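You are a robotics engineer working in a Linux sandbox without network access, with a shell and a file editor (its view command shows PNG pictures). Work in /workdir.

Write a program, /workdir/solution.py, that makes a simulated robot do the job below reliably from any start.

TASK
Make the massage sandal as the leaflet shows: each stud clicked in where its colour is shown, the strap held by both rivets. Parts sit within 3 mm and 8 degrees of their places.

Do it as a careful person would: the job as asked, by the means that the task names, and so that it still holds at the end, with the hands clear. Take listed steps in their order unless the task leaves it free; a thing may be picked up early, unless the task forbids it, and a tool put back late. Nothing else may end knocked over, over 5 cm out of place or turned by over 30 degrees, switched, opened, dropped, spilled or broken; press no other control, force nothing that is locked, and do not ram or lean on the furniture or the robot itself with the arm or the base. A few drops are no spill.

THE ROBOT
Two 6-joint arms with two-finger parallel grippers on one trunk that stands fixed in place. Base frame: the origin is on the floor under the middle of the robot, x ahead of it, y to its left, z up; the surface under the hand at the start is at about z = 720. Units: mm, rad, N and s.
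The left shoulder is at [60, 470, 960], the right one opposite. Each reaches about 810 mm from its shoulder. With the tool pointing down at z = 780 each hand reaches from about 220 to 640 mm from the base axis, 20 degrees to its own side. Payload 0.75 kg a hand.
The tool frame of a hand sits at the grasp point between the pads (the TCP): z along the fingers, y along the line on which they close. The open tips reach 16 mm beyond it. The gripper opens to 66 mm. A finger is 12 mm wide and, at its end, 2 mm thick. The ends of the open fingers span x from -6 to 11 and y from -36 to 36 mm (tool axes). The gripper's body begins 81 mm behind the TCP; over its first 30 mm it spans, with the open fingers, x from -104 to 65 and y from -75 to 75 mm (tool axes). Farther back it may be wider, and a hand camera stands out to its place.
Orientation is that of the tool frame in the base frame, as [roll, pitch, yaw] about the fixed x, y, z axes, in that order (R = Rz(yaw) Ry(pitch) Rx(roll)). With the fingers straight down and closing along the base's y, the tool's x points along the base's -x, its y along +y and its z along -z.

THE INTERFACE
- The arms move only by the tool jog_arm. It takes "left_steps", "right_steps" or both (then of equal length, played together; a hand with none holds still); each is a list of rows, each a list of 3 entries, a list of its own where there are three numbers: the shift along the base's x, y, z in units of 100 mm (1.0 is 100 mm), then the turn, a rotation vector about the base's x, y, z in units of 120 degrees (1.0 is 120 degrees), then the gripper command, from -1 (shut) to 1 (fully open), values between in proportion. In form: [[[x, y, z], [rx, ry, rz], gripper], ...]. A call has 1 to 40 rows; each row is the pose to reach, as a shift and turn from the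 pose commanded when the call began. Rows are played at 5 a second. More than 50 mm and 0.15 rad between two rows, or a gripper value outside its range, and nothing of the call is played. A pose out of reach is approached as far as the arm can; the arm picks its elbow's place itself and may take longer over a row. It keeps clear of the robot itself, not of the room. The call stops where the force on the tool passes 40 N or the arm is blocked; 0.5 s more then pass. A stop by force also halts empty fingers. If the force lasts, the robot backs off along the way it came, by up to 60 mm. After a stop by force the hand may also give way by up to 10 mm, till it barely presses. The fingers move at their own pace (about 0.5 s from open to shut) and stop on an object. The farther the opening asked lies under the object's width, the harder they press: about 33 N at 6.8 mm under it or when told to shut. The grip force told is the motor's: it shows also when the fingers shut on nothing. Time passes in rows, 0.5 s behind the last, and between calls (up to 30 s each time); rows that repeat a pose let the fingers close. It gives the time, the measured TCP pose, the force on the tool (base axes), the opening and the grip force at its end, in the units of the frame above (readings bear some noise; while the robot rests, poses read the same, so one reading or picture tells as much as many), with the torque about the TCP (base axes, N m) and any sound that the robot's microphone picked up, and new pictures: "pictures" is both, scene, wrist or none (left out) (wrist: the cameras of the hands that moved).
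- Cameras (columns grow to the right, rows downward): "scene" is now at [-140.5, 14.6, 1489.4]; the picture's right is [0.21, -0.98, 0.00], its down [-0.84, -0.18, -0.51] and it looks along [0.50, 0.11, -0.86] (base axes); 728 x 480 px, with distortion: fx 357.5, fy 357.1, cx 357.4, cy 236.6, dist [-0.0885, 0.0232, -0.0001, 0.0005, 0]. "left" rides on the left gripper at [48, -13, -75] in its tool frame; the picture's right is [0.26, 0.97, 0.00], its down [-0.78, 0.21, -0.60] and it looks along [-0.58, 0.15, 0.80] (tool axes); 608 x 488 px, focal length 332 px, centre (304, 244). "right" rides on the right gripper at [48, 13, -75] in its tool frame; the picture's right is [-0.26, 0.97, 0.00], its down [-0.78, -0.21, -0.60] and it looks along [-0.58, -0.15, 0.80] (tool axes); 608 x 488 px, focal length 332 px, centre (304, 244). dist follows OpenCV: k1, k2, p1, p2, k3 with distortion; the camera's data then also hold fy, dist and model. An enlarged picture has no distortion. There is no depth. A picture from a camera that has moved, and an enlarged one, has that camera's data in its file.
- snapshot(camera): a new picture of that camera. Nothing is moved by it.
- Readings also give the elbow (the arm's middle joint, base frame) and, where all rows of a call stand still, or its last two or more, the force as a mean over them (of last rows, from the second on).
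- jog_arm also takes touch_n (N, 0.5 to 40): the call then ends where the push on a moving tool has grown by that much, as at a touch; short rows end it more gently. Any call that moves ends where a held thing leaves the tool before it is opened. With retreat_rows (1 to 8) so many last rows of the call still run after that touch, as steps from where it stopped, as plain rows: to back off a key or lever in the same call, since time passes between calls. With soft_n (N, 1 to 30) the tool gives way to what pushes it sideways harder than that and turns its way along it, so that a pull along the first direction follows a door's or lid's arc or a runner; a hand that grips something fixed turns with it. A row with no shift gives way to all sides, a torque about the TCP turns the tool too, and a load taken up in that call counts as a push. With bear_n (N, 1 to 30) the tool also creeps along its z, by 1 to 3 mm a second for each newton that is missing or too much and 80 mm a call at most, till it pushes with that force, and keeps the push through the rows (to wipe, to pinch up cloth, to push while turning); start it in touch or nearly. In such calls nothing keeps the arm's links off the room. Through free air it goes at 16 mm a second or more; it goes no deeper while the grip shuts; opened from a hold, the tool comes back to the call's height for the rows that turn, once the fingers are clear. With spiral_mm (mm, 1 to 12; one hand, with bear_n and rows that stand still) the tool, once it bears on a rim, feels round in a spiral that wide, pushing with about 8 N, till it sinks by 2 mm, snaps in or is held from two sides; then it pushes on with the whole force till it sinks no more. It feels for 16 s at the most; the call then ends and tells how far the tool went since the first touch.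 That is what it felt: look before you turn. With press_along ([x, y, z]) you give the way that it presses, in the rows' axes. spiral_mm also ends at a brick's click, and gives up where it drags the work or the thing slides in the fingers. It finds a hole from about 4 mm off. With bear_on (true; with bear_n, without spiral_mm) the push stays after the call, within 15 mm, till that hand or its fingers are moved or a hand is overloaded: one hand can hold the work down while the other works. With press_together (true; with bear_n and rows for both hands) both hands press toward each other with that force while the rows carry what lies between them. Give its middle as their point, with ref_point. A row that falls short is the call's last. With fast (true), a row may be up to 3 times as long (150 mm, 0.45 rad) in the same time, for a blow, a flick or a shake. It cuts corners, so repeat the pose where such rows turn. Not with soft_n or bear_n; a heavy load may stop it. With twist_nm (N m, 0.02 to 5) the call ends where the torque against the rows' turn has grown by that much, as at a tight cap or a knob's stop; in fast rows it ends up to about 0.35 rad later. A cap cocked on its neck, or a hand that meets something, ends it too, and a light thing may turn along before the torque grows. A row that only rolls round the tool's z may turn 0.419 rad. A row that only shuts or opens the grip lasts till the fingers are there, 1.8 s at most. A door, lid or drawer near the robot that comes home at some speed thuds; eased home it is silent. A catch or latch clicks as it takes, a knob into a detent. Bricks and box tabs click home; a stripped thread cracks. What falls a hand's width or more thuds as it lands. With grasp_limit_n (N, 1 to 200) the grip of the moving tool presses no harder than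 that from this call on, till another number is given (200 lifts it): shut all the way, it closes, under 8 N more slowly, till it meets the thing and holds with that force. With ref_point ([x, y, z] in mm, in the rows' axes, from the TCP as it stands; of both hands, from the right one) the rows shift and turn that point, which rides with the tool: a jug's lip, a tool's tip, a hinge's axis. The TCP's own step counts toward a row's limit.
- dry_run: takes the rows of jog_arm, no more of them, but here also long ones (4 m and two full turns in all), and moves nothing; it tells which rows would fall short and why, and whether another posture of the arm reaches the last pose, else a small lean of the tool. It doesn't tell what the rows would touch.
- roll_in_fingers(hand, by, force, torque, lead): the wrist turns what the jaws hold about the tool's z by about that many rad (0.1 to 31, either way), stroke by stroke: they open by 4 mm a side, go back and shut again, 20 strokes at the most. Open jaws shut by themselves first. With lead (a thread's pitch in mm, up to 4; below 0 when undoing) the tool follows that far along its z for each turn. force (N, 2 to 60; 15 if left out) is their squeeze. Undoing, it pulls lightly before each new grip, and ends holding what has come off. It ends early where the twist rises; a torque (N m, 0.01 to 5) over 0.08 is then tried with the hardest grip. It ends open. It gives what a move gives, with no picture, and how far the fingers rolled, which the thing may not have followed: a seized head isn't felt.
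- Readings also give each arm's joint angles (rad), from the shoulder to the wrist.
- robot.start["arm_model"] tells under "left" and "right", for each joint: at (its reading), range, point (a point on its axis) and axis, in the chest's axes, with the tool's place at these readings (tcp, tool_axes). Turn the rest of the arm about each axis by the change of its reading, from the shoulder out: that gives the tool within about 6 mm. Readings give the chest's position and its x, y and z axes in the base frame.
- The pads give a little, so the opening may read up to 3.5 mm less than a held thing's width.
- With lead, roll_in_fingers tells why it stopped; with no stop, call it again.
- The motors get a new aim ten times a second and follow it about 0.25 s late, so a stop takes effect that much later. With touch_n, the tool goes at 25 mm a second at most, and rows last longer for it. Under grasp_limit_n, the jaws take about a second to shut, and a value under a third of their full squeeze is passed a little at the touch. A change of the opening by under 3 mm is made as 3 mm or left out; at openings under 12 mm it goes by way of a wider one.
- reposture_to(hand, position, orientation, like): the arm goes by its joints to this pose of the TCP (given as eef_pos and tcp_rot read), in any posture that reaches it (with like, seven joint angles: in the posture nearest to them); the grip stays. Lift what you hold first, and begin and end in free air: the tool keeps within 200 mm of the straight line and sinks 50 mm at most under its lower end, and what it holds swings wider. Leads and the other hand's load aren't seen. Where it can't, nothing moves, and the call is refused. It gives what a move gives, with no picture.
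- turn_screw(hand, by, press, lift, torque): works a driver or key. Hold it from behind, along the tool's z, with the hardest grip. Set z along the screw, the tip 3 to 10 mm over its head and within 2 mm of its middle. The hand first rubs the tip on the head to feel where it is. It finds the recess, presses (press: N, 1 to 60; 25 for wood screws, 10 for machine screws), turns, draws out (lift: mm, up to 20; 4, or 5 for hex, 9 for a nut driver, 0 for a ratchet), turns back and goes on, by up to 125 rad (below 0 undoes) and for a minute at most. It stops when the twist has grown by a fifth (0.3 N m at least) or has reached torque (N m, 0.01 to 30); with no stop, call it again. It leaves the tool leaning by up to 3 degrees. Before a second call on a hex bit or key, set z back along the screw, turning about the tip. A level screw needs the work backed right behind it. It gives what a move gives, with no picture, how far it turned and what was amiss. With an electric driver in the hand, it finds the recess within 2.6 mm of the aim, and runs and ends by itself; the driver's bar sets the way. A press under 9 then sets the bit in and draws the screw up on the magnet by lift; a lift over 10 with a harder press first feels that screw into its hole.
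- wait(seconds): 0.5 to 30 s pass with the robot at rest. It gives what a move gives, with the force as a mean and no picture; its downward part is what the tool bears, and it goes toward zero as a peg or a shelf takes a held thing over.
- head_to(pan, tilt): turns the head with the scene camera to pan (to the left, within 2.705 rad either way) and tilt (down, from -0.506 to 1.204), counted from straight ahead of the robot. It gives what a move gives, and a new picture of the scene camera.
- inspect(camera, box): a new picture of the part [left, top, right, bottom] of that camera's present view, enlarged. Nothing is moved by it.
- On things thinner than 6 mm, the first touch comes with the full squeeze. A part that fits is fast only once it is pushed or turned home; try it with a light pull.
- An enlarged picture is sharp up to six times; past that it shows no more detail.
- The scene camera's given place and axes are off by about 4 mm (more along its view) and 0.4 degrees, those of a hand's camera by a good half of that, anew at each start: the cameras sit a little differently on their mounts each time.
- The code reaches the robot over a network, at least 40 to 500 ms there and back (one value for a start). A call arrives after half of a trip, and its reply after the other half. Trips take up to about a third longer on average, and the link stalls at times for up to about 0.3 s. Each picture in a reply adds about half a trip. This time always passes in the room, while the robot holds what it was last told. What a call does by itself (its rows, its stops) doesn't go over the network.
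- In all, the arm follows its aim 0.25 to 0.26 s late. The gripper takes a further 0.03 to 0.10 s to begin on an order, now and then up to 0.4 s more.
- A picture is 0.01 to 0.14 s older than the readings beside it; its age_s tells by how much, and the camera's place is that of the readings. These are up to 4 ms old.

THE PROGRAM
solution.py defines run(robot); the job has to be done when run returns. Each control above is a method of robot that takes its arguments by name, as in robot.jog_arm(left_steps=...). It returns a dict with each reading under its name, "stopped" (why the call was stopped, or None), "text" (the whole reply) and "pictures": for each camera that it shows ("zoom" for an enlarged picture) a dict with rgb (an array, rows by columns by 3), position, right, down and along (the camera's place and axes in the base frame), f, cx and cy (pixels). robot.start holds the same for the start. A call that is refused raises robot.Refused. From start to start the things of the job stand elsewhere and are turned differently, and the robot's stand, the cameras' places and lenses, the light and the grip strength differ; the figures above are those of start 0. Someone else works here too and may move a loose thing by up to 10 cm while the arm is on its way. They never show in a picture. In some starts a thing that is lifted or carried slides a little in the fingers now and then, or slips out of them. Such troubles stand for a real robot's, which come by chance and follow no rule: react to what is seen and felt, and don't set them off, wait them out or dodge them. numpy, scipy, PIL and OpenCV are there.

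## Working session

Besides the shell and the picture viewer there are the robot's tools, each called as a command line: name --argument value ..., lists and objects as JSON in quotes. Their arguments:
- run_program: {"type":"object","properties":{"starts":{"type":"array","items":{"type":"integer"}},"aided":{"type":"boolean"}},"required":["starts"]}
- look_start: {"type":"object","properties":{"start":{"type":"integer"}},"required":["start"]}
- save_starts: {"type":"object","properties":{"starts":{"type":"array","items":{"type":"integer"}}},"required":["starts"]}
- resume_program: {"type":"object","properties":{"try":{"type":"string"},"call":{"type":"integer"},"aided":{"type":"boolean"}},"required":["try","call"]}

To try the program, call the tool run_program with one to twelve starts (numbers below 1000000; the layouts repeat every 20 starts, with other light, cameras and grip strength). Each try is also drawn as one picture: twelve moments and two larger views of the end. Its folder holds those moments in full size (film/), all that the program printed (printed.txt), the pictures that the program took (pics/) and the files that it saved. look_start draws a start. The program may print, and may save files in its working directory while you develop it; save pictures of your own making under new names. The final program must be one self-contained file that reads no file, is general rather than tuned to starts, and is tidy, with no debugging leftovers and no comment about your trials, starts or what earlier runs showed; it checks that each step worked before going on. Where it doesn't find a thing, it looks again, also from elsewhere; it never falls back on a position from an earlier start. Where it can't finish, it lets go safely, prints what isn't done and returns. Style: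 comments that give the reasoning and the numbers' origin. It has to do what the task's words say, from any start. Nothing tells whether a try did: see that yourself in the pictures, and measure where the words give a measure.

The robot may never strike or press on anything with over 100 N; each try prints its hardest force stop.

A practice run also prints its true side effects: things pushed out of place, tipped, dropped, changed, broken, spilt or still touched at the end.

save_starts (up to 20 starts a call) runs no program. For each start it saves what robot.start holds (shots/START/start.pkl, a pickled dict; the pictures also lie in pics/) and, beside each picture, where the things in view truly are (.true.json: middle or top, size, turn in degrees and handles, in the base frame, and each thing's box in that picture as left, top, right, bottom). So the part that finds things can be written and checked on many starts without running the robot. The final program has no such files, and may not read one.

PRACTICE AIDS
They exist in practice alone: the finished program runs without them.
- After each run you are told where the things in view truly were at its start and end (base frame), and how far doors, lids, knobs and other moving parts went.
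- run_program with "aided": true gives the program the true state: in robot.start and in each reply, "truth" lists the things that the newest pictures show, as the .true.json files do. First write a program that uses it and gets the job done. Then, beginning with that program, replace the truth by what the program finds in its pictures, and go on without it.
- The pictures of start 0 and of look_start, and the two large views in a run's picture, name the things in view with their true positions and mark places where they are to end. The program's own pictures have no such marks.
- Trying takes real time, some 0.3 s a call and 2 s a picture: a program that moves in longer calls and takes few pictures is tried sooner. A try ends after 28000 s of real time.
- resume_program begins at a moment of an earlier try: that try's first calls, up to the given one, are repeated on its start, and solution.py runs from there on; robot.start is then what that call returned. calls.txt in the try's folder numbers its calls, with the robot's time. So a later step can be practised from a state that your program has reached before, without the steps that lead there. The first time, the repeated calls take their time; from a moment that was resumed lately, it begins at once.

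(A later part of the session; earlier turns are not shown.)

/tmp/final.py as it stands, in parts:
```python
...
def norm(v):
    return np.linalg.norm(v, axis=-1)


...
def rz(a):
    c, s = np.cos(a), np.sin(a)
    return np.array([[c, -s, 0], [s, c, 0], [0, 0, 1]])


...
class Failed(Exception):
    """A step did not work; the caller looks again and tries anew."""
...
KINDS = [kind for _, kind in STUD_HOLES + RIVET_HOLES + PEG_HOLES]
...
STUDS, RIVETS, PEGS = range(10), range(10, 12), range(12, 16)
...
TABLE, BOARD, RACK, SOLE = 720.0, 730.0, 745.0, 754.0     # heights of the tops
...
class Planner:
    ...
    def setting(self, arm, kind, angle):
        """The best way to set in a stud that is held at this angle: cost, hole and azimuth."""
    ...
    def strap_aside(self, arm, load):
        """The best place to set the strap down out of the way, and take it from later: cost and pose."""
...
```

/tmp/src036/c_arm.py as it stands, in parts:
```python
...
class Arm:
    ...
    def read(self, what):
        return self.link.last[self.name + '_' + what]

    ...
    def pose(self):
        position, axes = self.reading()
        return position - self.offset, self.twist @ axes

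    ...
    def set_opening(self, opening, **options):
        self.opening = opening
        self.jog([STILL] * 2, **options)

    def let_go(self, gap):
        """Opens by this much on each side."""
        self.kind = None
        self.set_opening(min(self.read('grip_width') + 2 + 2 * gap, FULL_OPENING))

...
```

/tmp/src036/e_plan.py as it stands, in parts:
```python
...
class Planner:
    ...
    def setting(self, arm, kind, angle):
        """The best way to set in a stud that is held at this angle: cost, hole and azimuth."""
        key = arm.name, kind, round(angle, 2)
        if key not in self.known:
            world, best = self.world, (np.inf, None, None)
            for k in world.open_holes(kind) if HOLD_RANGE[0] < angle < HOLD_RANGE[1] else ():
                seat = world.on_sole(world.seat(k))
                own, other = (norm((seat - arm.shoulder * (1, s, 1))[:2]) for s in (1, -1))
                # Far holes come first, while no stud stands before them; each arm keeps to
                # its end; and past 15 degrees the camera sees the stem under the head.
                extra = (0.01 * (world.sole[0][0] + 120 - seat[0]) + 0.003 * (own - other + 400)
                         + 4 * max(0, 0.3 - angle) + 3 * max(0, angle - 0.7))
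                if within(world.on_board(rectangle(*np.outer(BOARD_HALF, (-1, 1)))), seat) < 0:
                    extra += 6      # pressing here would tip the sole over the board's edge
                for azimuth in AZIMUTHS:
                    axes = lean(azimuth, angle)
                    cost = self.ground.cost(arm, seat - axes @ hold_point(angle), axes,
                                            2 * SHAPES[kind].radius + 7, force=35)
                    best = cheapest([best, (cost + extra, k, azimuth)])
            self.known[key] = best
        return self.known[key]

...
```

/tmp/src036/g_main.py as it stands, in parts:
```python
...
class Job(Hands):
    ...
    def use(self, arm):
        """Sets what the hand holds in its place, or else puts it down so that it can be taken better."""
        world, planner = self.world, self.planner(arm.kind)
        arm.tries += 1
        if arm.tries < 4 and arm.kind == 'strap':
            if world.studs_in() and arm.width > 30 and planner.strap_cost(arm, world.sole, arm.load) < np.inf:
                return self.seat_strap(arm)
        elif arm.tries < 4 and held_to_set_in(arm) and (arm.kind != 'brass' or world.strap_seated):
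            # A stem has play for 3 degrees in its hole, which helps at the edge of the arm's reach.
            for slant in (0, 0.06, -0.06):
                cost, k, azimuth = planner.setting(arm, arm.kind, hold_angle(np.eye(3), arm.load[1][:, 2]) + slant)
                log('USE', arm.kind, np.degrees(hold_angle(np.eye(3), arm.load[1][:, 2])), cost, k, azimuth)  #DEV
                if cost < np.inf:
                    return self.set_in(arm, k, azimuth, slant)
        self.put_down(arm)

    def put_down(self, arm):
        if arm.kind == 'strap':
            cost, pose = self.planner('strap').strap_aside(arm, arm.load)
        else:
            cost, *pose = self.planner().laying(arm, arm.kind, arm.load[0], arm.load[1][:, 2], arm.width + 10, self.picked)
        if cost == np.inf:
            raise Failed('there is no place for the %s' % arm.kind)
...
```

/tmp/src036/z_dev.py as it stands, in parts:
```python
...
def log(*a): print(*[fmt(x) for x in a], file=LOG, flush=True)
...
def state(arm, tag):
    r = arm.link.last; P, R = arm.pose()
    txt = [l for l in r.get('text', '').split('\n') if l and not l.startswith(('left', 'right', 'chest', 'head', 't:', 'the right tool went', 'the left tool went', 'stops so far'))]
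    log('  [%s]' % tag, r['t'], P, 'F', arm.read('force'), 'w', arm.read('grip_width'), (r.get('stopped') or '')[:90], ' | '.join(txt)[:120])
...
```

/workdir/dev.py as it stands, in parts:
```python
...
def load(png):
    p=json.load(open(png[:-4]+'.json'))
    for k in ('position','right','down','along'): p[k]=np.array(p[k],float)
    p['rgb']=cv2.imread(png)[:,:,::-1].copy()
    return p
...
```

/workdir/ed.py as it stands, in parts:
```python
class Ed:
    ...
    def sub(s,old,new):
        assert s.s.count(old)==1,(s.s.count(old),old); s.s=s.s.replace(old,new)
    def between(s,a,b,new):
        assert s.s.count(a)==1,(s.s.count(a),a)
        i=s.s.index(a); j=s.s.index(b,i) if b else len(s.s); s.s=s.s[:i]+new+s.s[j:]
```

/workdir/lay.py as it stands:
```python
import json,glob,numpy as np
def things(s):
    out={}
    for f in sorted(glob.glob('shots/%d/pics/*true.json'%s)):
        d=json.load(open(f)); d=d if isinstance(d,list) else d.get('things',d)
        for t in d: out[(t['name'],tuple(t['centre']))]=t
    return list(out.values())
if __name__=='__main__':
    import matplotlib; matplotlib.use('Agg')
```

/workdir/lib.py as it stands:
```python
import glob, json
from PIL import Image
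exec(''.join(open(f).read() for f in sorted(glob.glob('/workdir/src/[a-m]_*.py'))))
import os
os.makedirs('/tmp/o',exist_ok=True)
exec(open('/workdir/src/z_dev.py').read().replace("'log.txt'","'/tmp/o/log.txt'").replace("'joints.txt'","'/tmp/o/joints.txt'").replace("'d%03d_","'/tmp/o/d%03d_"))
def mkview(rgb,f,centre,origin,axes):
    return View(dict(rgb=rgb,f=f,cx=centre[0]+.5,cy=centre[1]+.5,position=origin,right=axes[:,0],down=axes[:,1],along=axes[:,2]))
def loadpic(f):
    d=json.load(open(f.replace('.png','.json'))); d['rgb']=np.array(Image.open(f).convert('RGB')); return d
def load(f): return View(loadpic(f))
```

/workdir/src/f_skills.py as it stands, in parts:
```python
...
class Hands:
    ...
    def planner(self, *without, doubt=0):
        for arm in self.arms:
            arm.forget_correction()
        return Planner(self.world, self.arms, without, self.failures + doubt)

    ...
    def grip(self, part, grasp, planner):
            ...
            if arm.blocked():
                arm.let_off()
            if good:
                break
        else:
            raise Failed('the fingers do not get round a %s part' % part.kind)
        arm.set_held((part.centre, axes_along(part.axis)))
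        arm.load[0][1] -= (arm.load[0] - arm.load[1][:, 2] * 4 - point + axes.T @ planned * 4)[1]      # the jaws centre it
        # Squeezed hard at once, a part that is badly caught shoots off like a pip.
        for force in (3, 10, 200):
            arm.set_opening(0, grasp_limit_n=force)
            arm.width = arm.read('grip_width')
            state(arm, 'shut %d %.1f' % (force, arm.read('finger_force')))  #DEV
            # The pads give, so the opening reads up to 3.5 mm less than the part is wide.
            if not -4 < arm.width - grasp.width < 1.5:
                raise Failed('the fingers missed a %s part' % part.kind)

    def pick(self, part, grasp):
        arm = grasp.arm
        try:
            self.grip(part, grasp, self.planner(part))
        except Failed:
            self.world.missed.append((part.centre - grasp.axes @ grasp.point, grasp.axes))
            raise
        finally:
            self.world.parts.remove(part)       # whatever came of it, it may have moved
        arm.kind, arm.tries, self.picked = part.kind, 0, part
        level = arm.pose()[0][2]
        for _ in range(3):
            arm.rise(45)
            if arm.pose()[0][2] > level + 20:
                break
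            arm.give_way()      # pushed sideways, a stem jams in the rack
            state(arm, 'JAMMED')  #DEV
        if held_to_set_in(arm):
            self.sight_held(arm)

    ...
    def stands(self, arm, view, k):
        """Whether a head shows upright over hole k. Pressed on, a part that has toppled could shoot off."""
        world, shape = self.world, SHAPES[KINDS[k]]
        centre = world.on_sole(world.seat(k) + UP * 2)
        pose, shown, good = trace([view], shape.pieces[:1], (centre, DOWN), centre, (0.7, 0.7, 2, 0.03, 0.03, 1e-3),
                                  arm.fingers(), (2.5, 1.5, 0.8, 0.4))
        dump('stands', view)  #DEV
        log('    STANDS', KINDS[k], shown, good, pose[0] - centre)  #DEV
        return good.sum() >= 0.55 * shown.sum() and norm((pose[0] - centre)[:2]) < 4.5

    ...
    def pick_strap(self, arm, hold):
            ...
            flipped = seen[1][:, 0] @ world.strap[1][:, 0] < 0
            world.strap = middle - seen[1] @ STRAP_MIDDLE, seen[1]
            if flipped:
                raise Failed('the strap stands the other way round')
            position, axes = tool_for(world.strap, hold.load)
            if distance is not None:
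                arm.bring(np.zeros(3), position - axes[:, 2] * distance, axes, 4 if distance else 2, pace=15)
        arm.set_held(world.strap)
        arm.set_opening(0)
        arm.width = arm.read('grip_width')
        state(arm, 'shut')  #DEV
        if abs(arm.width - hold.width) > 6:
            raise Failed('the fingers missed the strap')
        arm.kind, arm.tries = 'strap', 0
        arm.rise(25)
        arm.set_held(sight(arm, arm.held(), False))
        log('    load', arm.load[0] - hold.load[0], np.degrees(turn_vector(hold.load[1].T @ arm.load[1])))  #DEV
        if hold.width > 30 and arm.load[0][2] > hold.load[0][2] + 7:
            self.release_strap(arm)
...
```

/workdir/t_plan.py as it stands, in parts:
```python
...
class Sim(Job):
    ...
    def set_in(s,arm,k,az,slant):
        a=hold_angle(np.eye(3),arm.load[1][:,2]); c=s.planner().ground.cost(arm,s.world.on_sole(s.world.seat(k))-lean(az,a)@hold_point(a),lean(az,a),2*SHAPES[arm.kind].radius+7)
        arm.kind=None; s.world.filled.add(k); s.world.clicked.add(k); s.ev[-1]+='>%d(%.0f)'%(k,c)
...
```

resume_program --try "037_start34" --call 390 --aided true

```text
start 34: the program ran to its end; ended at 820 s after 78 calls; force stops 0; side effects: none; picture: runs/038_start34/film.png
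truly, at the start (base frame, mm): wooden sandal sole middle [540.0, 19.0, 742.0], turned -50.0 degrees; black sandal strap middle [313.0, 19.0, 763.0], turned -112.0 degrees; large red massage stud middle [420.0, 210.0, 747.0], turned -90.0 degrees; medium yellow massage stud middle [327.0, 285.0, 738.0], turned -126.0 degrees; small blue massage stud middle [420.0, -210.0, 746.0], turned -90.0 degrees; large red massage stud middle [517.0, -237.0, 741.0], turned -36.0 degrees; medium yellow massage stud middle [470.0, 210.0, 746.0], turned -90.0 degrees; small blue massage stud middle [273.0, 237.0, 736.0], turned 64.0 degrees; medium yellow massage stud middle [488.0, -293.0, 738.0], turned 69.0 degrees; large red massage stud middle [491.0, 312.0, 741.0], turned -63.0 degrees; medium yellow massage stud middle [420.0, -260.0, 746.0], turned -90.0 degrees; small blue massage stud middle [399.0, 306.0, 736.0], turned -141.0 degrees; brass rivet middle [370.0, -210.0, 743.0], turned -90.0 degrees; brass rivet middle [297.0, -282.0, 736.0], turned -153.0 degrees; grey work board middle [410.0, 0.0, 732.0], turned -90.0 degrees; pale blue toothbrush middle [715.0, 291.0, 727.0], turned 95.0 degrees
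truly, at the end (base frame, mm): wooden sandal sole middle [377.0, -119.0, 742.0], turned 25.0 degrees; black sandal strap middle [313.0, 19.0, 763.0], turned -112.0 degrees; large red massage stud middle [420.0, 210.0, 747.0], turned -90.0 degrees; medium yellow massage stud middle [461.0, 102.0, 738.0], turned -87.0 degrees; small blue massage stud middle [376.0, -123.0, 755.0], turned -92.0 degrees; large red massage stud middle [442.0, -63.0, 756.0], turned -117.0 degrees; medium yellow massage stud middle [298.0, -135.0, 756.0], turned -165.0 degrees; small blue massage stud middle [478.0, -66.0, 755.0], turned 103.0 degrees; medium yellow massage stud middle [491.0, -294.0, 738.0], turned -17.0 degrees; large red massage stud middle [331.0, -122.0, 756.0], turned -170.0 degrees; medium yellow massage stud middle [458.0, -102.0, 756.0], turned 162.0 degrees; small blue massage stud middle [313.0, -169.0, 755.0], turned 136.0 degrees; brass rivet middle [370.0, -210.0, 743.0], turned -90.0 degrees; brass rivet middle [298.0, -284.0, 736.0], turned -64.0 degrees
Not done: 1 red part(s) not clicked in; 2 yellow part(s) not clicked in; 2 brass part(s) not clicked in; the strap is not on the sole
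```

```bash
cd /workdir; grep -E "PICK|shut|grip miss|FAILED|HEARD|SET|options" runs/038_start34/log.txt | cut -c1-220
```

```text
options [('re', 8.4), ('bl', 6.2), ('ye', 7.6), ('ye', 9.4)]
PICK left blue [394.3, 304.3, 736.5] [-0.9, -0.44, -0.0] tool [-0.69, -0.33, -0.64] angle -40.0 width 13.0 26.0
    grip miss [2.01, -0.06, 0.98] False
    grip miss [1.79, -0.13, 1.46] False
  [shut 3 3.3] 716.0 [409.1, 311.1, 748.1] F [-0.3, -0.4, 2.9] w 12.5  
  [shut 10 7.6] 717.0 [409.1, 311.1, 748.1] F [0.2, -0.5, 2.1] w 12.0  
  [shut 200 26.7] 718.0 [409.1, 311.1, 748.1] F [0.2, -0.8, 0.6] w 11.3  
    HEARD ['heard: snap']
SET blue 2 True attempt 0 ([313.0, -169.0, 755.0], 136.0, 0)
options [('re', 9.9), ('ye', 7.6), ('ye', 9.4)]
PICK left yellow [329.5, 287.4, 738.0] [0.7, 0.72, 0.0] tool [0.35, 0.36, -0.87] angle -60.0 width 16 29
    grip miss [0.31, -0.23, -0.04] False
  [shut 3 3.2] 792.9 [324.4, 282.4, 750.5] F [0.1, 0.6, 1.3] w 15.3  
  [shut 10 9.8] 793.9 [324.4, 282.4, 750.5] F [1.1, -1.8, 1.6] w 14.8  
  [shut 200 27.3] 794.8 [324.4, 282.4, 750.5] F [0.7, -0.5, 1.9] w 14.4  
```

```bash
cd /workdir; cat > /tmp/p1.py <<'E'
from ed import Ed
with Ed('src/f_skills.py') as e:
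    e.between("        # Squeezed hard at once, a part", "    def pick(self, part, grasp):", """        arm.shut()
        state(arm, 'shut')  #DEV
        # The pads give, so the opening reads up to 3.5 mm less than the part is wide.
        if not -4 < arm.width - grasp.width < 1.5:
            raise Failed('the fingers missed a %s part' % part.kind)

""")
    e.sub("""        arm.set_opening(0)
        arm.width = arm.read('grip_width')
""", """        arm.shut()
""")
    e.sub("good.sum() >= 0.55 * shown.sum() and norm((pose[0] - centre)[:2]) < 4.5", "good.sum() >= 0.85 * shown.sum() and norm((pose[0] - centre)[:2]) < 4.5")
with Ed('src/c_arm.py') as e:
    e.sub("""    def let_go(self, gap):
""", """    def shut(self):
        \"\"\"Squeezed hard at once, a part that is badly caught would shoot off like a pip.\"\"\"
        for force in (3, 10, 200):
            self.set_opening(0, grasp_limit_n=force)
            log('      squeeze', force, self.read('grip_width'))  #DEV
        self.width = self.read('grip_width')

    def let_go(self, gap):
""")
with Ed('src/e_plan.py') as e:
    e.sub("""                # its end; and past 15 degrees the camera sees the stem under the head.
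""", """                # its end. Past 15 degrees the camera sees the stem under the head, while below
                # -8 the head hides both stem and hole.
""")
    e.sub("+ 4 * max(0, 0.3 - angle) + 3 * max(0, angle - 0.7))", "+ 4 * max(0, 0.3 - angle) + 14 * (angle < -0.15) + 3 * max(0, angle - 0.7))")
E
PYTHONPATH=. python3 /tmp/p1.py; cat ed.py; sed -n '/def grip/,/def lay/p' src/f_skills.py | tail -32; cat t_plan.py; grep -h "^options" runs/037*/log.txt | head -40
```

```text
class Ed:
    def __init__(s,f): s.f='/workdir/'+f; s.s=open(s.f).read()
    def __enter__(s): return s
    def __exit__(s,t,*a):
        if t is None: open(s.f,'w').write(s.s)
    def sub(s,old,new):
        assert s.s.count(old)==1,(s.s.count(old),old); s.s=s.s.replace(old,new)
    def between(s,a,b,new):
        assert s.s.count(a)==1,(s.s.count(a),a)
        i=s.s.index(a); j=s.s.index(b,i) if b else len(s.s); s.s=s.s[:i]+new+s.s[j:]
                break
        else:
            raise Failed('the fingers do not get round a %s part' % part.kind)
        arm.set_held((part.centre, axes_along(part.axis)))
        arm.load[0][1] -= (arm.load[0] - arm.load[1][:, 2] * 4 - point + axes.T @ planned * 4)[1]      # the jaws centre it
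        arm.shut()
        state(arm, 'shut')  #DEV
        # The pads give, so the opening reads up to 3.5 mm less than the part is wide.
        if not -4 < arm.width - grasp.width < 1.5:
            raise Failed('the fingers missed a %s part' % part.kind)

    def pick(self, part, grasp):
        arm = grasp.arm
        try:
            self.grip(part, grasp, self.planner(part))
        except Failed:
            self.world.missed.append((part.centre - grasp.axes @ grasp.point, grasp.axes))
            raise
        finally:
            self.world.parts.remove(part)       # whatever came of it, it may have moved
        arm.kind, arm.tries, self.picked = part.kind, 0, part
        level = arm.pose()[0][2]
        for _ in range(3):
            arm.rise(45)
            if arm.pose()[0][2] > level + 20:
                break
            arm.give_way()      # pushed sideways, a stem jams in the rack
            state(arm, 'JAMMED')  #DEV
        if held_to_set_in(arm):
            self.sight_held(arm)

    def lay(self, arm, position, axes):
# offline: the plan alone, on true layouts
import sys
from lib import *
from lay import things
import lib
class R:
    class Refused(Exception): pass
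class Sim(Job):
    def __init__(s, n, seed=0):
        r=R(); r.start=pickle.load(open('shots/%d/start.pkl'%n,'rb')); super().__init__(r); s.rng=np.random.default_rng(seed); s.ev=[]
        for a in s.arms: a.lens=View(r.start['pictures'][a.name],*a.reading())
        w=s.world; T=things(n)
        g=lambda k:[t for t in T if k in t['name']]
        b=g('work board')[0]; w.board=np.r_[b['centre'][:2],0],rz(np.radians(b['yaw']+90))
        t=g('sandal sole')[0]; A=rz(np.radians(t['yaw'])); w.sole=np.r_[t['centre'][:2],SOLE]+A@[2,-2,0],A
        t=g('sandal strap')[0]; A=rz(np.radians(t['yaw'])); w.strap=np.array(t['centre'])-A@[22.2,0,26],A
        for t in g('massage stud')+g('brass rivet'):
            kind=[k for k in SHAPES if k in t['name']][0]; sh=SHAPES[kind]; tl=np.radians(t['tilt'])
            ax=heading(np.radians(t['yaw']-90)+np.pi*s.rng.integers(2))*np.sin(tl)-UP*np.cos(tl)
            if t['tilt']<3: ax=-UP
            c=np.array(t['centre'])+ax*(sh.height-(sh.height+sh.stem)/2)
            p=Part(kind,c-ax*sh.height*.45,-UP,BOARD); p.centre,p.axis=c,ax; w.parts.append(p)
    def look(s): pass
    def pick(s,part,g):
        arm=g.arm; arm.tries=0; s.picked=part; s.world.parts.remove(part); arm.kind=part.kind; a=hold_angle(g.axes,part.axis); arm.load=g.point,g.axes.T@axes_along(part.axis); arm.width=g.width-1.5
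        tag='' if g.opening-g.width>12 else '[%s r%d p%d]'%('stem' if g.width<6 else 'end' if abs(arm.load[1][1,2])>.9 else 'head',np.degrees(np.arcsin(g.axes[2,1])),g.opening-g.width)
        s.ev.append('%s%s%+d%s'%(arm.name[0].upper(),part.kind[:2],round(np.degrees(a)),tag))
    def lay(s,arm,position,axes):
        ax=unit(axes@arm.load[1][:,2]*(1,1,0)); c=position+axes@arm.load[0]
        s.world.parts.append(Part(arm.kind,c-ax*SHAPES[arm.kind].height*.45,-UP,BOARD).rest(ax,BOARD)); arm.kind=None; s.ev[-1]+='>lay'
    def set_in(s,arm,k,az,slant):
        a=hold_angle(np.eye(3),arm.load[1][:,2]); c=s.planner().ground.cost(arm,s.world.on_sole(s.world.seat(k))-lean(az,a)@hold_point(a),lean(az,a),2*SHAPES[arm.kind].radius+7)
        arm.kind=None; s.world.filled.add(k); s.world.clicked.add(k); s.ev[-1]+='>%d(%.0f)'%(k,c)
    def tow(s,k,grasp,pulls):
        w=s.world; lever=complex(*HOLES[k,:2]); pin=complex(*w.on_sole(HOLES[k])[:2]); yaw=azimuth_of(w.sole[1][:,0])
        for step in np.repeat(np.array(pulls)/10,10): yaw+=(np.conj(lever*np.exp(1j*yaw))*step).imag/(75**2+abs(lever)**2); pin+=step
        c=pin-lever*np.exp(1j*yaw); w.sole=np.array([c.real,c.imag,SOLE]),rz(yaw); s.ev.append('TOW(%d,%d,%d|%.0f)'%(c.real,c.imag,np.degrees(yaw),sole_cost(w,s.arms,np.array([c]),np.array([yaw]))[0]))
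    def pick_strap(s,arm,hold): arm.kind='strap'; arm.load=hold.load; arm.width=hold.width; arm.tries=0; s.ev.append(arm.name[0].upper()+'strap'+('(foot)' if hold.width<30 else ''))
    def put_strap(s,arm,pose): arm.kind=None; s.world.strap=pose; s.ev[-1]+='>aside'
    def seat_strap(s,arm): arm.kind=None; s.world.strap=s.world.sole; s.world.strap_seated=True; s.ev[-1]+='>sole'
def go(n,seed=0):
    t=time.time(); s=Sim(n,seed); np_=len(s.world.parts); end='LIMIT'
    for _ in range(32):
        keep=list(s.world.parts)
        try:
            s.step(); s.failures=0
            if s.is_done(): end='OK'; break
        except Failed as e:
          s.world.parts=keep; s.failures+=1; s.ev.append('!')
          if s.failures>2: end='FAIL %s %s'%(e,[(p.kind,np.round(p.centre).tolist(),np.round(p.axis,1).tolist()) for p in s.world.parts]); break
    print(n,np_,' '.join(s.ev),end,'%.0fs'%(time.time()-t),flush=True); return s
if __name__=='__main__':
    for n in sys.argv[2:]: go(int(n),int(sys.argv[1]))
options [('re', 7.2), ('re', 2.7), ('re', 2.7), ('bl', 5.4), ('bl', -19.0), ('bl', 4.8), ('ye', 2.5), ('ye', 4.7), ('ye', inf), ('ye', inf)]
options [('re', 7.2), ('re', 2.7), ('re', 2.7), ('bl', 3.3), ('bl', 9.8), ('bl', 4.8), ('ye', 4.7), ('ye', 2.5), ('ye', inf), ('ye', inf)]
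options [('re', 1.6), ('re', 3.8), ('re', 3.8), ('bl', 0.4), ('bl', 4.9), ('bl', 1.2), ('ye', 1.3), ('ye', 5.5), ('ye', 9.0)]
options [('re', 1.6), ('re', 3.8), ('re', 3.8), ('bl', 5.6), ('bl', 1.9), ('ye', 1.3), ('ye', 5.5), ('ye', 9.0)]
options [('re', 1.6), ('re', 3.8), ('re', 3.8), ('bl', 5.6), ('bl', 1.9), ('ye', 5.5), ('ye', 9.4)]
options [('re', 5.1), ('re', 5.1), ('bl', 5.6), ('bl', 1.9), ('ye', 7.5), ('ye', 9.4)]
options [('re', 5.1), ('re', 5.1), ('bl', 8.3), ('ye', 7.6), ('ye', 9.4)]
options [('re', 8.4), ('bl', 6.2), ('ye', 7.6), ('ye', 9.4)]
options [('re', 8.7), ('bl', 14.3), ('ye', 12.0)]
options [('bl', 14.3), ('ye', 9.4)]
options [('bl', 14.4), ('ye', -0.5)]
options [('bl', 14.4)]
options [('bl', 8.1)]
options [('bl', -0.5)]
options []
options []
options []
options []
options []
options []
options []
options []
options []
options []
options []
options []
options []
options [('re', 3.9), ('re', 3.0), ('re', inf), ('bl', 3.4), ('bl', 3.4), ('bl', 3.4), ('ye', 3.3), ('ye', inf), ('ye', inf), ('ye', inf)]
options [('re', 7.8), ('re', 6.6), ('bl', 1.4), ('bl', 5.5), ('bl', 1.4), ('ye', 4.8), ('ye', 6.0), ('ye', 8.7), ('ye', 18.8)]
options [('re', 7.8), ('re', 5.8), ('bl', 6.7), ('bl', 1.8), ('ye', 4.8), ('ye', 6.0), ('ye', 8.7), ('ye', 18.8)]
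options [('re', 7.8), ('re', 5.8), ('bl', 7.1), ('ye', 4.8), ('ye', 6.0), ('ye', 8.7), ('ye', 18.9)]
options [('re', 2.1), ('re', 6.5), ('bl', 5.2), ('ye', 11.8), ('ye', 8.4), ('ye', 18.8)]
options [('re', 6.5), ('bl', 5.2), ('ye', 11.8), ('ye', 8.4), ('ye', 18.8)]
options [('re', 6.5), ('ye', 11.1), ('ye', 8.4), ('ye', 18.8)]
options [('re', 4.7), ('ye', 11.1), ('ye', 7.8), ('ye', 18.8)]
options [('re', 2.6), ('ye', 12.8), ('ye', 9.3), ('ye', 20.7)]
options [('re', -2.6), ('ye', 11.1), ('ye', 8.0), ('ye', 19.0)]
options [('ye', 11.1), ('ye', 8.3), ('ye', 18.7)]
options [('ye', 1.5), ('ye', 11.1), ('ye', 19.0)]
options [('ye', -2.5), ('ye', 11.1), ('ye', 18.7)]
```

```bash
cd /workdir; cat > /tmp/p1.py <<'E'
from ed import Ed
with Ed('src/g_main.py') as e:
    e.sub("""                if cost < np.inf:
                    return self.set_in(arm, k, azimuth, slant)
        self.put_down(arm)

    def put_down(self, arm):
        if arm.kind == 'strap':
            cost, pose = self.planner('strap').strap_aside(arm, arm.load)
        else:
            cost, *pose = self.planner().laying(arm, arm.kind, arm.load[0], arm.load[1][:, 2], arm.width + 10, self.picked)
""", """                if cost < 14 or cost < self.laying(arm)[0] + 3:
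                    return self.set_in(arm, k, azimuth, slant)
        self.put_down(arm)

    def laying(self, arm):
        return self.planner().laying(arm, arm.kind, arm.load[0], arm.load[1][:, 2], arm.width + 10, self.picked)

    def put_down(self, arm):
        if arm.kind == 'strap':
            cost, pose = self.planner('strap').strap_aside(arm, arm.load)
        else:
            cost, *pose = self.laying(arm)
""")
E
PYTHONPATH=. python3 /tmp/p1.py; (python3 t_plan.py 1 0 1 2 3 4 5 6 7 8 9 > /tmp/o1.txt 2>&1 &) ; timeout 570 python3 t_plan.py 1 10 12 13 14 15 16 17 19 > /tmp/o2.txt 2>&1; cat /tmp/o1.txt /tmp/o2.txt | python3 -c "
import sys,re
for l in sys.stdin:
    ev=l.split(); print(ev[0], len(ev)-4, 'lays',l.count('>lay'), [e for e in ev if re.search(r'-(\d\d)>\d',e)], '!'*l.count('!'), ev[-2:])"
```

```text
0 24 lays 6 []  ['OK', '59s']
1 24 lays 7 []  ['OK', '42s']
2 23 lays 5 []  ['OK', '56s']
3 28 lays 8 ['Rbl-40>2(2)']  ['OK', '62s']
4 23 lays 5 []  ['OK', '50s']
5 25 lays 8 []  ['OK', '75s']
6 20 lays 4 ['Lbl-40>2(4)']  ['OK', '58s']
10 28 lays 7 []  ['OK', '47s']
12 25 lays 6 []  ['OK', '53s']
13 27 lays 8 []  ['OK', '100s']
14 21 lays 4 []  ['OK', '33s']
15 30 lays 9 ['Rbl-40>2(2)']  ['OK', '67s']
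16 31 lays 8 []  ['OK', '58s']
17 23 lays 5 []  ['OK', '36s']
19 26 lays 5 ['Lbl-40>2(2)']  ['OK', '43s']
```

```bash
cd /workdir; cat src/a_kit.py; grep -E "^(3|6|15|19) " /tmp/o1.txt /tmp/o2.txt
```

```text
# ---------------------------------------------------------------- the kit (mm)
# Sole frame: u from heel to toe, v to the left, origin in the middle of its top.
# Places and sizes are measured in enlarged pictures of the parts; the colours are
# those of step 2 of the leaflet.
STUD_HOLES = [((-112, 2), 'red'), ((-80, 20), 'yellow'), ((-80, -17), 'blue'),
              ((-45, 18), 'red'), ((-43, -19), 'yellow'), ((-4, -1), 'blue'),
              ((35, 0), 'yellow'), ((81, 26), 'red'), ((79, -16), 'yellow'), ((112, 8), 'blue')]
RIVET_HOLES = [((-6, 39), 'brass'), ((-6, -39), 'brass')]
PEG_HOLES = [((18, 39), None), ((52, 39), None), ((18, -39), None), ((52, -39), None)]
HOLES = np.array([(u, v, 0.0) for (u, v), _ in STUD_HOLES + RIVET_HOLES + PEG_HOLES])
KINDS = [kind for _, kind in STUD_HOLES + RIVET_HOLES + PEG_HOLES]
HOLE_RADII = np.array([3.0 if kind else 3.5 for kind in KINDS])
LUG_HOLE = 3.35
PIN = 2.78      # radius of a stem
STUDS, RIVETS, PEGS = range(10), range(10, 12), range(12, 16)
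SOLE_WIDTHS = [(-139, -3, 7), (-131, -21, 25), (-121, -31, 34), (-105, -37, 40), (-70, -40, 41),
               (-35, -43, 43), (-10, -47, 46), (15, -50, 51), (40, -52, 54), (60, -50, 56),
               (80, -47, 55), (100, -39, 51), (116, -27, 44), (127, -15, 36), (135, 3, 20)]
SOLE_EDGE = np.array([(u, right, 0.0) for u, right, _ in SOLE_WIDTHS]
                     + [(u, left, 0.0) for u, _, left in SOLE_WIDTHS[::-1]])
TABLE, BOARD, RACK, SOLE = 720.0, 730.0, 745.0, 754.0     # heights of the tops
# Board frame: x away from the robot, y to its left, origin in the middle at z = 0.
BOARD_HALF = np.array([140.0, 320.0])
RACKS = [box((-58, 78), (y - 43, y + 43), (BOARD, RACK)) for y in (-235, 235)]
RACK_HOLES = box((-40, 10, 60), (-260, -210, 210, 260), (RACK,))
# The back of the bench is full of other things: their x and y ranges and their height.
CLUTTER = [((125, 500), (-1200, -450), 25), ((155, 500), (-1200, -325), 100),
           ((170, 500), (355, 1200), 100), ((290, 500), (-1200, 1200), 100)]

# The arms stand on a plinth that ends at this x and z of the base frame (as dry_run tells).
PLINTH_FRONT, PLINTH_TOP = 177.0, 830.0

# How each colour stands out from wood and grey, as weights on log R, log G and log B.
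TINTS = {'red': (1.0, -1.4, 0.4), 'yellow': (-0.9, 2.0, -1.1), 'brass': (-0.9, 2.0, -1.1),
         'blue': (-0.6, 0.0, 0.6), 'dark': (-0.5, -0.3, 0.0)}


class Piece:
    """A convex piece of a thing, or the rim of a hole in it, as points in its frame.

    A piece with no colour only hides others."""

    def __init__(self, points, colour, solid=True):
        self.points, self.colour, self.solid = points, colour, solid

    def at(self, position, axes):
        return position + self.points @ axes.T


class Shape:
    """A stud or rivet. The origin is the middle of the head's underside; z runs along the stem."""

    wall = 8.0      # the head is a cylinder this high under an elliptic dome

    def __init__(self, colour, radius, dome, stem, thick=PIN):
        self.radius, self.height, self.stem = radius, self.wall + dome, stem
        head = [(0, radius - 0.5), (-0.5, radius)] + [
            (-self.wall - dome * np.sin(t), radius * np.cos(t)) for t in np.linspace(0, 1.55, 9)]
        pin = [(0, thick), (stem - 1.5, thick), (stem, thick - 1)]
        self.pieces = [Piece(np.concatenate([CIRCLE * r + UP * z for z, r in rings]), colour)
                       for rings in (head, pin)]
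        # The surface as rings of points about 1 mm apart, with their normals and areas.
        corners = np.array(head[::-1] + pin + [(stem, 0)])
        rings = np.array([np.r_[a + (b - a) * share, (b - a) / count] for a, b in zip(corners, corners[1:])
                          for count in [int(norm(b - a)) + 1] for share in (np.arange(count) + 0.5) / count])
        self.skin = np.concatenate([CIRCLE * r + UP * z for z, r, _, _ in rings])
        self.normals = np.concatenate([(CIRCLE * dz - UP * dr) / np.hypot(dz, dr) for _, _, dz, dr in rings])
        self.areas = np.repeat(rings[:, 1] * norm(rings[:, 2:]), len(CIRCLE))
        self.on_pin = self.skin[:, 2] > 0

    def at(self, centre, axis):
        axes = axes_along(axis)
        return [piece.at(centre, axes) for piece in self.pieces]

    def rest_height(self, axis):
        """How high the origin is over a level surface that the stud rests on."""
        return -min(points[:, 2].min() for points in self.at(np.zeros(3), axis))


SHAPES = {kind: Shape(kind, *sizes) for kind, sizes in [
    ('red', (10, 5, 9)), ('yellow', (8, 4, 9)), ('blue', (6.5, 3.25, 9)), ('brass', (6, 1.0, 13.1, 2.66))]}

# Strap frame: the sole's, when the strap sits in its place. It is an arch on two flat
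# feet. Each foot has two pegs below and ends toward the heel in a lug with a hole.
FOOT, FOOT_HALF = 4.0, 6.7  # thickness and half width of a foot
PEG = 7.0                   # length of a peg
BAND = (10.0, 59.0)         # u of the arch's edges
SLOPE = 0.2                 # its top falls toward the toe by this much a mm


def arch(u, angles, depth=0.0):
    """Points across the arch, at this depth under its stitches."""
    side, rise = np.sign(np.cos(angles)) * np.abs(np.cos(angles)) ** 0.8, np.abs(np.sin(angles)) ** 0.8
    return np.c_[np.full(len(angles), u), (45.45 - depth) * side, 3.7 + (57.2 - SLOPE * u - depth) * rise]


def strap_pieces():
    edges = np.array([arch(u, np.linspace(0, np.pi, 17), depth) for u in BAND for depth in (0.5, 3.5)])
    band = [edges[:, k:k + 2].reshape(-1, 3) for k in range(16)]
    feet = [np.concatenate([middle + CIRCLE[::3] * FOOT_HALF for middle in box(us, (v,), (0, FOOT - 0.4))])
            for v in (39, -39) for us in ((-8, 4), (4, 52.5))]
    pegs = [HOLES[k] + np.r_[CIRCLE[::3] * 3, CIRCLE[::3] * 2.6 - UP * PEG] for k in PEGS]
    return [Piece(points, 'dark') for points in band + feet + pegs]


STRAP, LUGS = strap_pieces(), [16, 18]
STRAP_MIDDLE = np.array([30.0, 0.0, 25.0])
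# Each of its two seams has 40 stitches; a stitch spans 0.8 of one of the arch's 44 sections.
STITCHES = np.array([sum(arch(u, (np.arange(2, 42) + end) * np.pi / 44) for end in (0.1, 0.9)) / 2 for u in (13.5, 55.4)])


def pieces_of(kind):
    return [] if kind is None else STRAP if kind == 'strap' else SHAPES[kind].pieces
/tmp/o1.txt:3 12 Rbl+20>5(0) Rstrap>aside TOW(348,-187,-54|3) Rbl+90>lay TOW(344,-125,-56|1) Rbl+90>lay Rbl+50>9(0) Rre+20>7(0) Rye+20>8(0) Rye-70>lay Rye+50>1(0) Rre+20>3(0) Rye+30>6(0) Rye-110[stem r11 p10]>lay Rye+50>4(2) Lre+90>lay Lre+50>0(0) Rbl+111[end r0 p10]>lay Rbl-40>2(2) Rstrap>sole Rbr-110>lay Rbr+50>10(2) Rbr-110>lay Rbr+50>11(3) OK 62s
/tmp/o1.txt:6 12 Rye+30>4(1) TOW(464,-7,-49|14) Rstrap>aside TOW(405,-35,-45|2) Rye-90>lay Rye+50>8(0) Rbl+20>9(0) Rre+20>7(0) Lre+20>3(0) Lbl+30>5(0) Lre+20>0(0) Lye-90>lay Lye+50>1(0) Lye+110>lay Lye+50>6(5) Lbl-90>lay Lbl-40>2(4) Rstrap>sole Rbr+50>11(3) Rbr+40>10(4) OK 58s
/tmp/o2.txt:15 12 Rbl+30>5(0) Rstrap>aside TOW(414,-72,-43|1) Rye+90>lay Rye+50>8(0) Rre+20>7(0) Lye-80>lay Lye+50>1(0) Lre+20>3(0) Lbl-90>lay Rbl+50>9(0) Rye+60[head r0 p10]>lay Rye+50>4(0) Lye+80>lay Rye+50>6(2) Lre-134>lay Lre+50>0(0) Lbl-90[head r0 p10]>lay Rbl-40>2(2) Rstrap>sole Rbr+70>lay Rbr+50>10(1) Rbr+110[stem r-22 p5]>lay Rbr+50>11(1) OK 67s
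/tmp/o2.txt:19 12 Lre+20>0(0) Rstrap>aside TOW(376,-28,-31|1) Lye+50>1(0) Lbl+50>5(0) Rbl+20>9(0) Rre+20>7(0) Lre+20>3(0) Rye-110>lay Rye+50>8(0) Rye+110>lay Rye+50>4(0) Lye-100[head r0 p10]>lay Lye+50>6(1) Lbl-80[head r0 p10]>lay Lbl-40>2(2) Rstrap>sole Rbr+30>11(0) Rbr+120[stem r0 p10]>lay Rbr+50>10(2) OK 43s
```

```bash
cd /workdir; cat > t_late.py <<'E'
from t_plan import *
import re
poses=[]
for f in ('/tmp/o1.txt','/tmp/o2.txt'):
    for l in open(f):
        m=re.findall(r'TOW\((-?\d+),(-?\d+),(-?\d+)',l)
        if m: poses.append((int(l.split()[0]),)+tuple(map(int,m[-1])))
for n,x,y,yaw in poses:
    s=Sim(n); w=s.world; w.parts=[]; w.strap=None; w.sole=np.array([x,y,SOLE]),rz(np.radians(yaw)); out=[]
    for k in STUDS:
        w.filled=set(STUDS)-{k}; w.clicked=set(w.filled)
        p=s.planner(); out.append(min(p.setting(a,KINDS[k],0.82)[0] for a in s.arms))
    print(n,x,y,yaw,' '.join('%4.0f'%c for c in out))
E
python3 t_late.py
```

```text
0 417 145 -38    3    2    3    2    2    2    2    1    2    7
1 364 0 -139    2  inf    2    3    2    3    3    3    5    3
2 370 7 -41    3    3  inf    3    5    4    2    3    2    2
3 344 -125 -56    4    3    5    2    3    4    2    1    1    1
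4 395 -75 -5    6    4    4    4    3    2    2    2    2    3
5 420 -67 -35    4    3  inf    5    3    4    2    4    2    1
6 405 -35 -45    3    3  inf    6    4    5    2    4    2    1
7 390 -83 -206    1    2    4    4    2    4    4    3    3    7
10 359 72 124    2    5  inf    5    2    3    3    5    2    3
12 385 -89 10    5    7    3    4    3    2    2    3    2  inf
13 391 -118 -15    5    4    3    5    3    2    2    1    1    1
14 374 -102 35    3    5    2    3    2    2    2    2    2    3
15 414 -72 -43    4    3    6    7    4    4    2    3    2    1
16 382 -108 -28    6    4    5    4    3    4    2    1    1    1
17 344 11 100    2  inf    5    6    4    6    3    4    2    2
19 376 -28 -31    6    3    7    3    3    6    4    4    2    1
```

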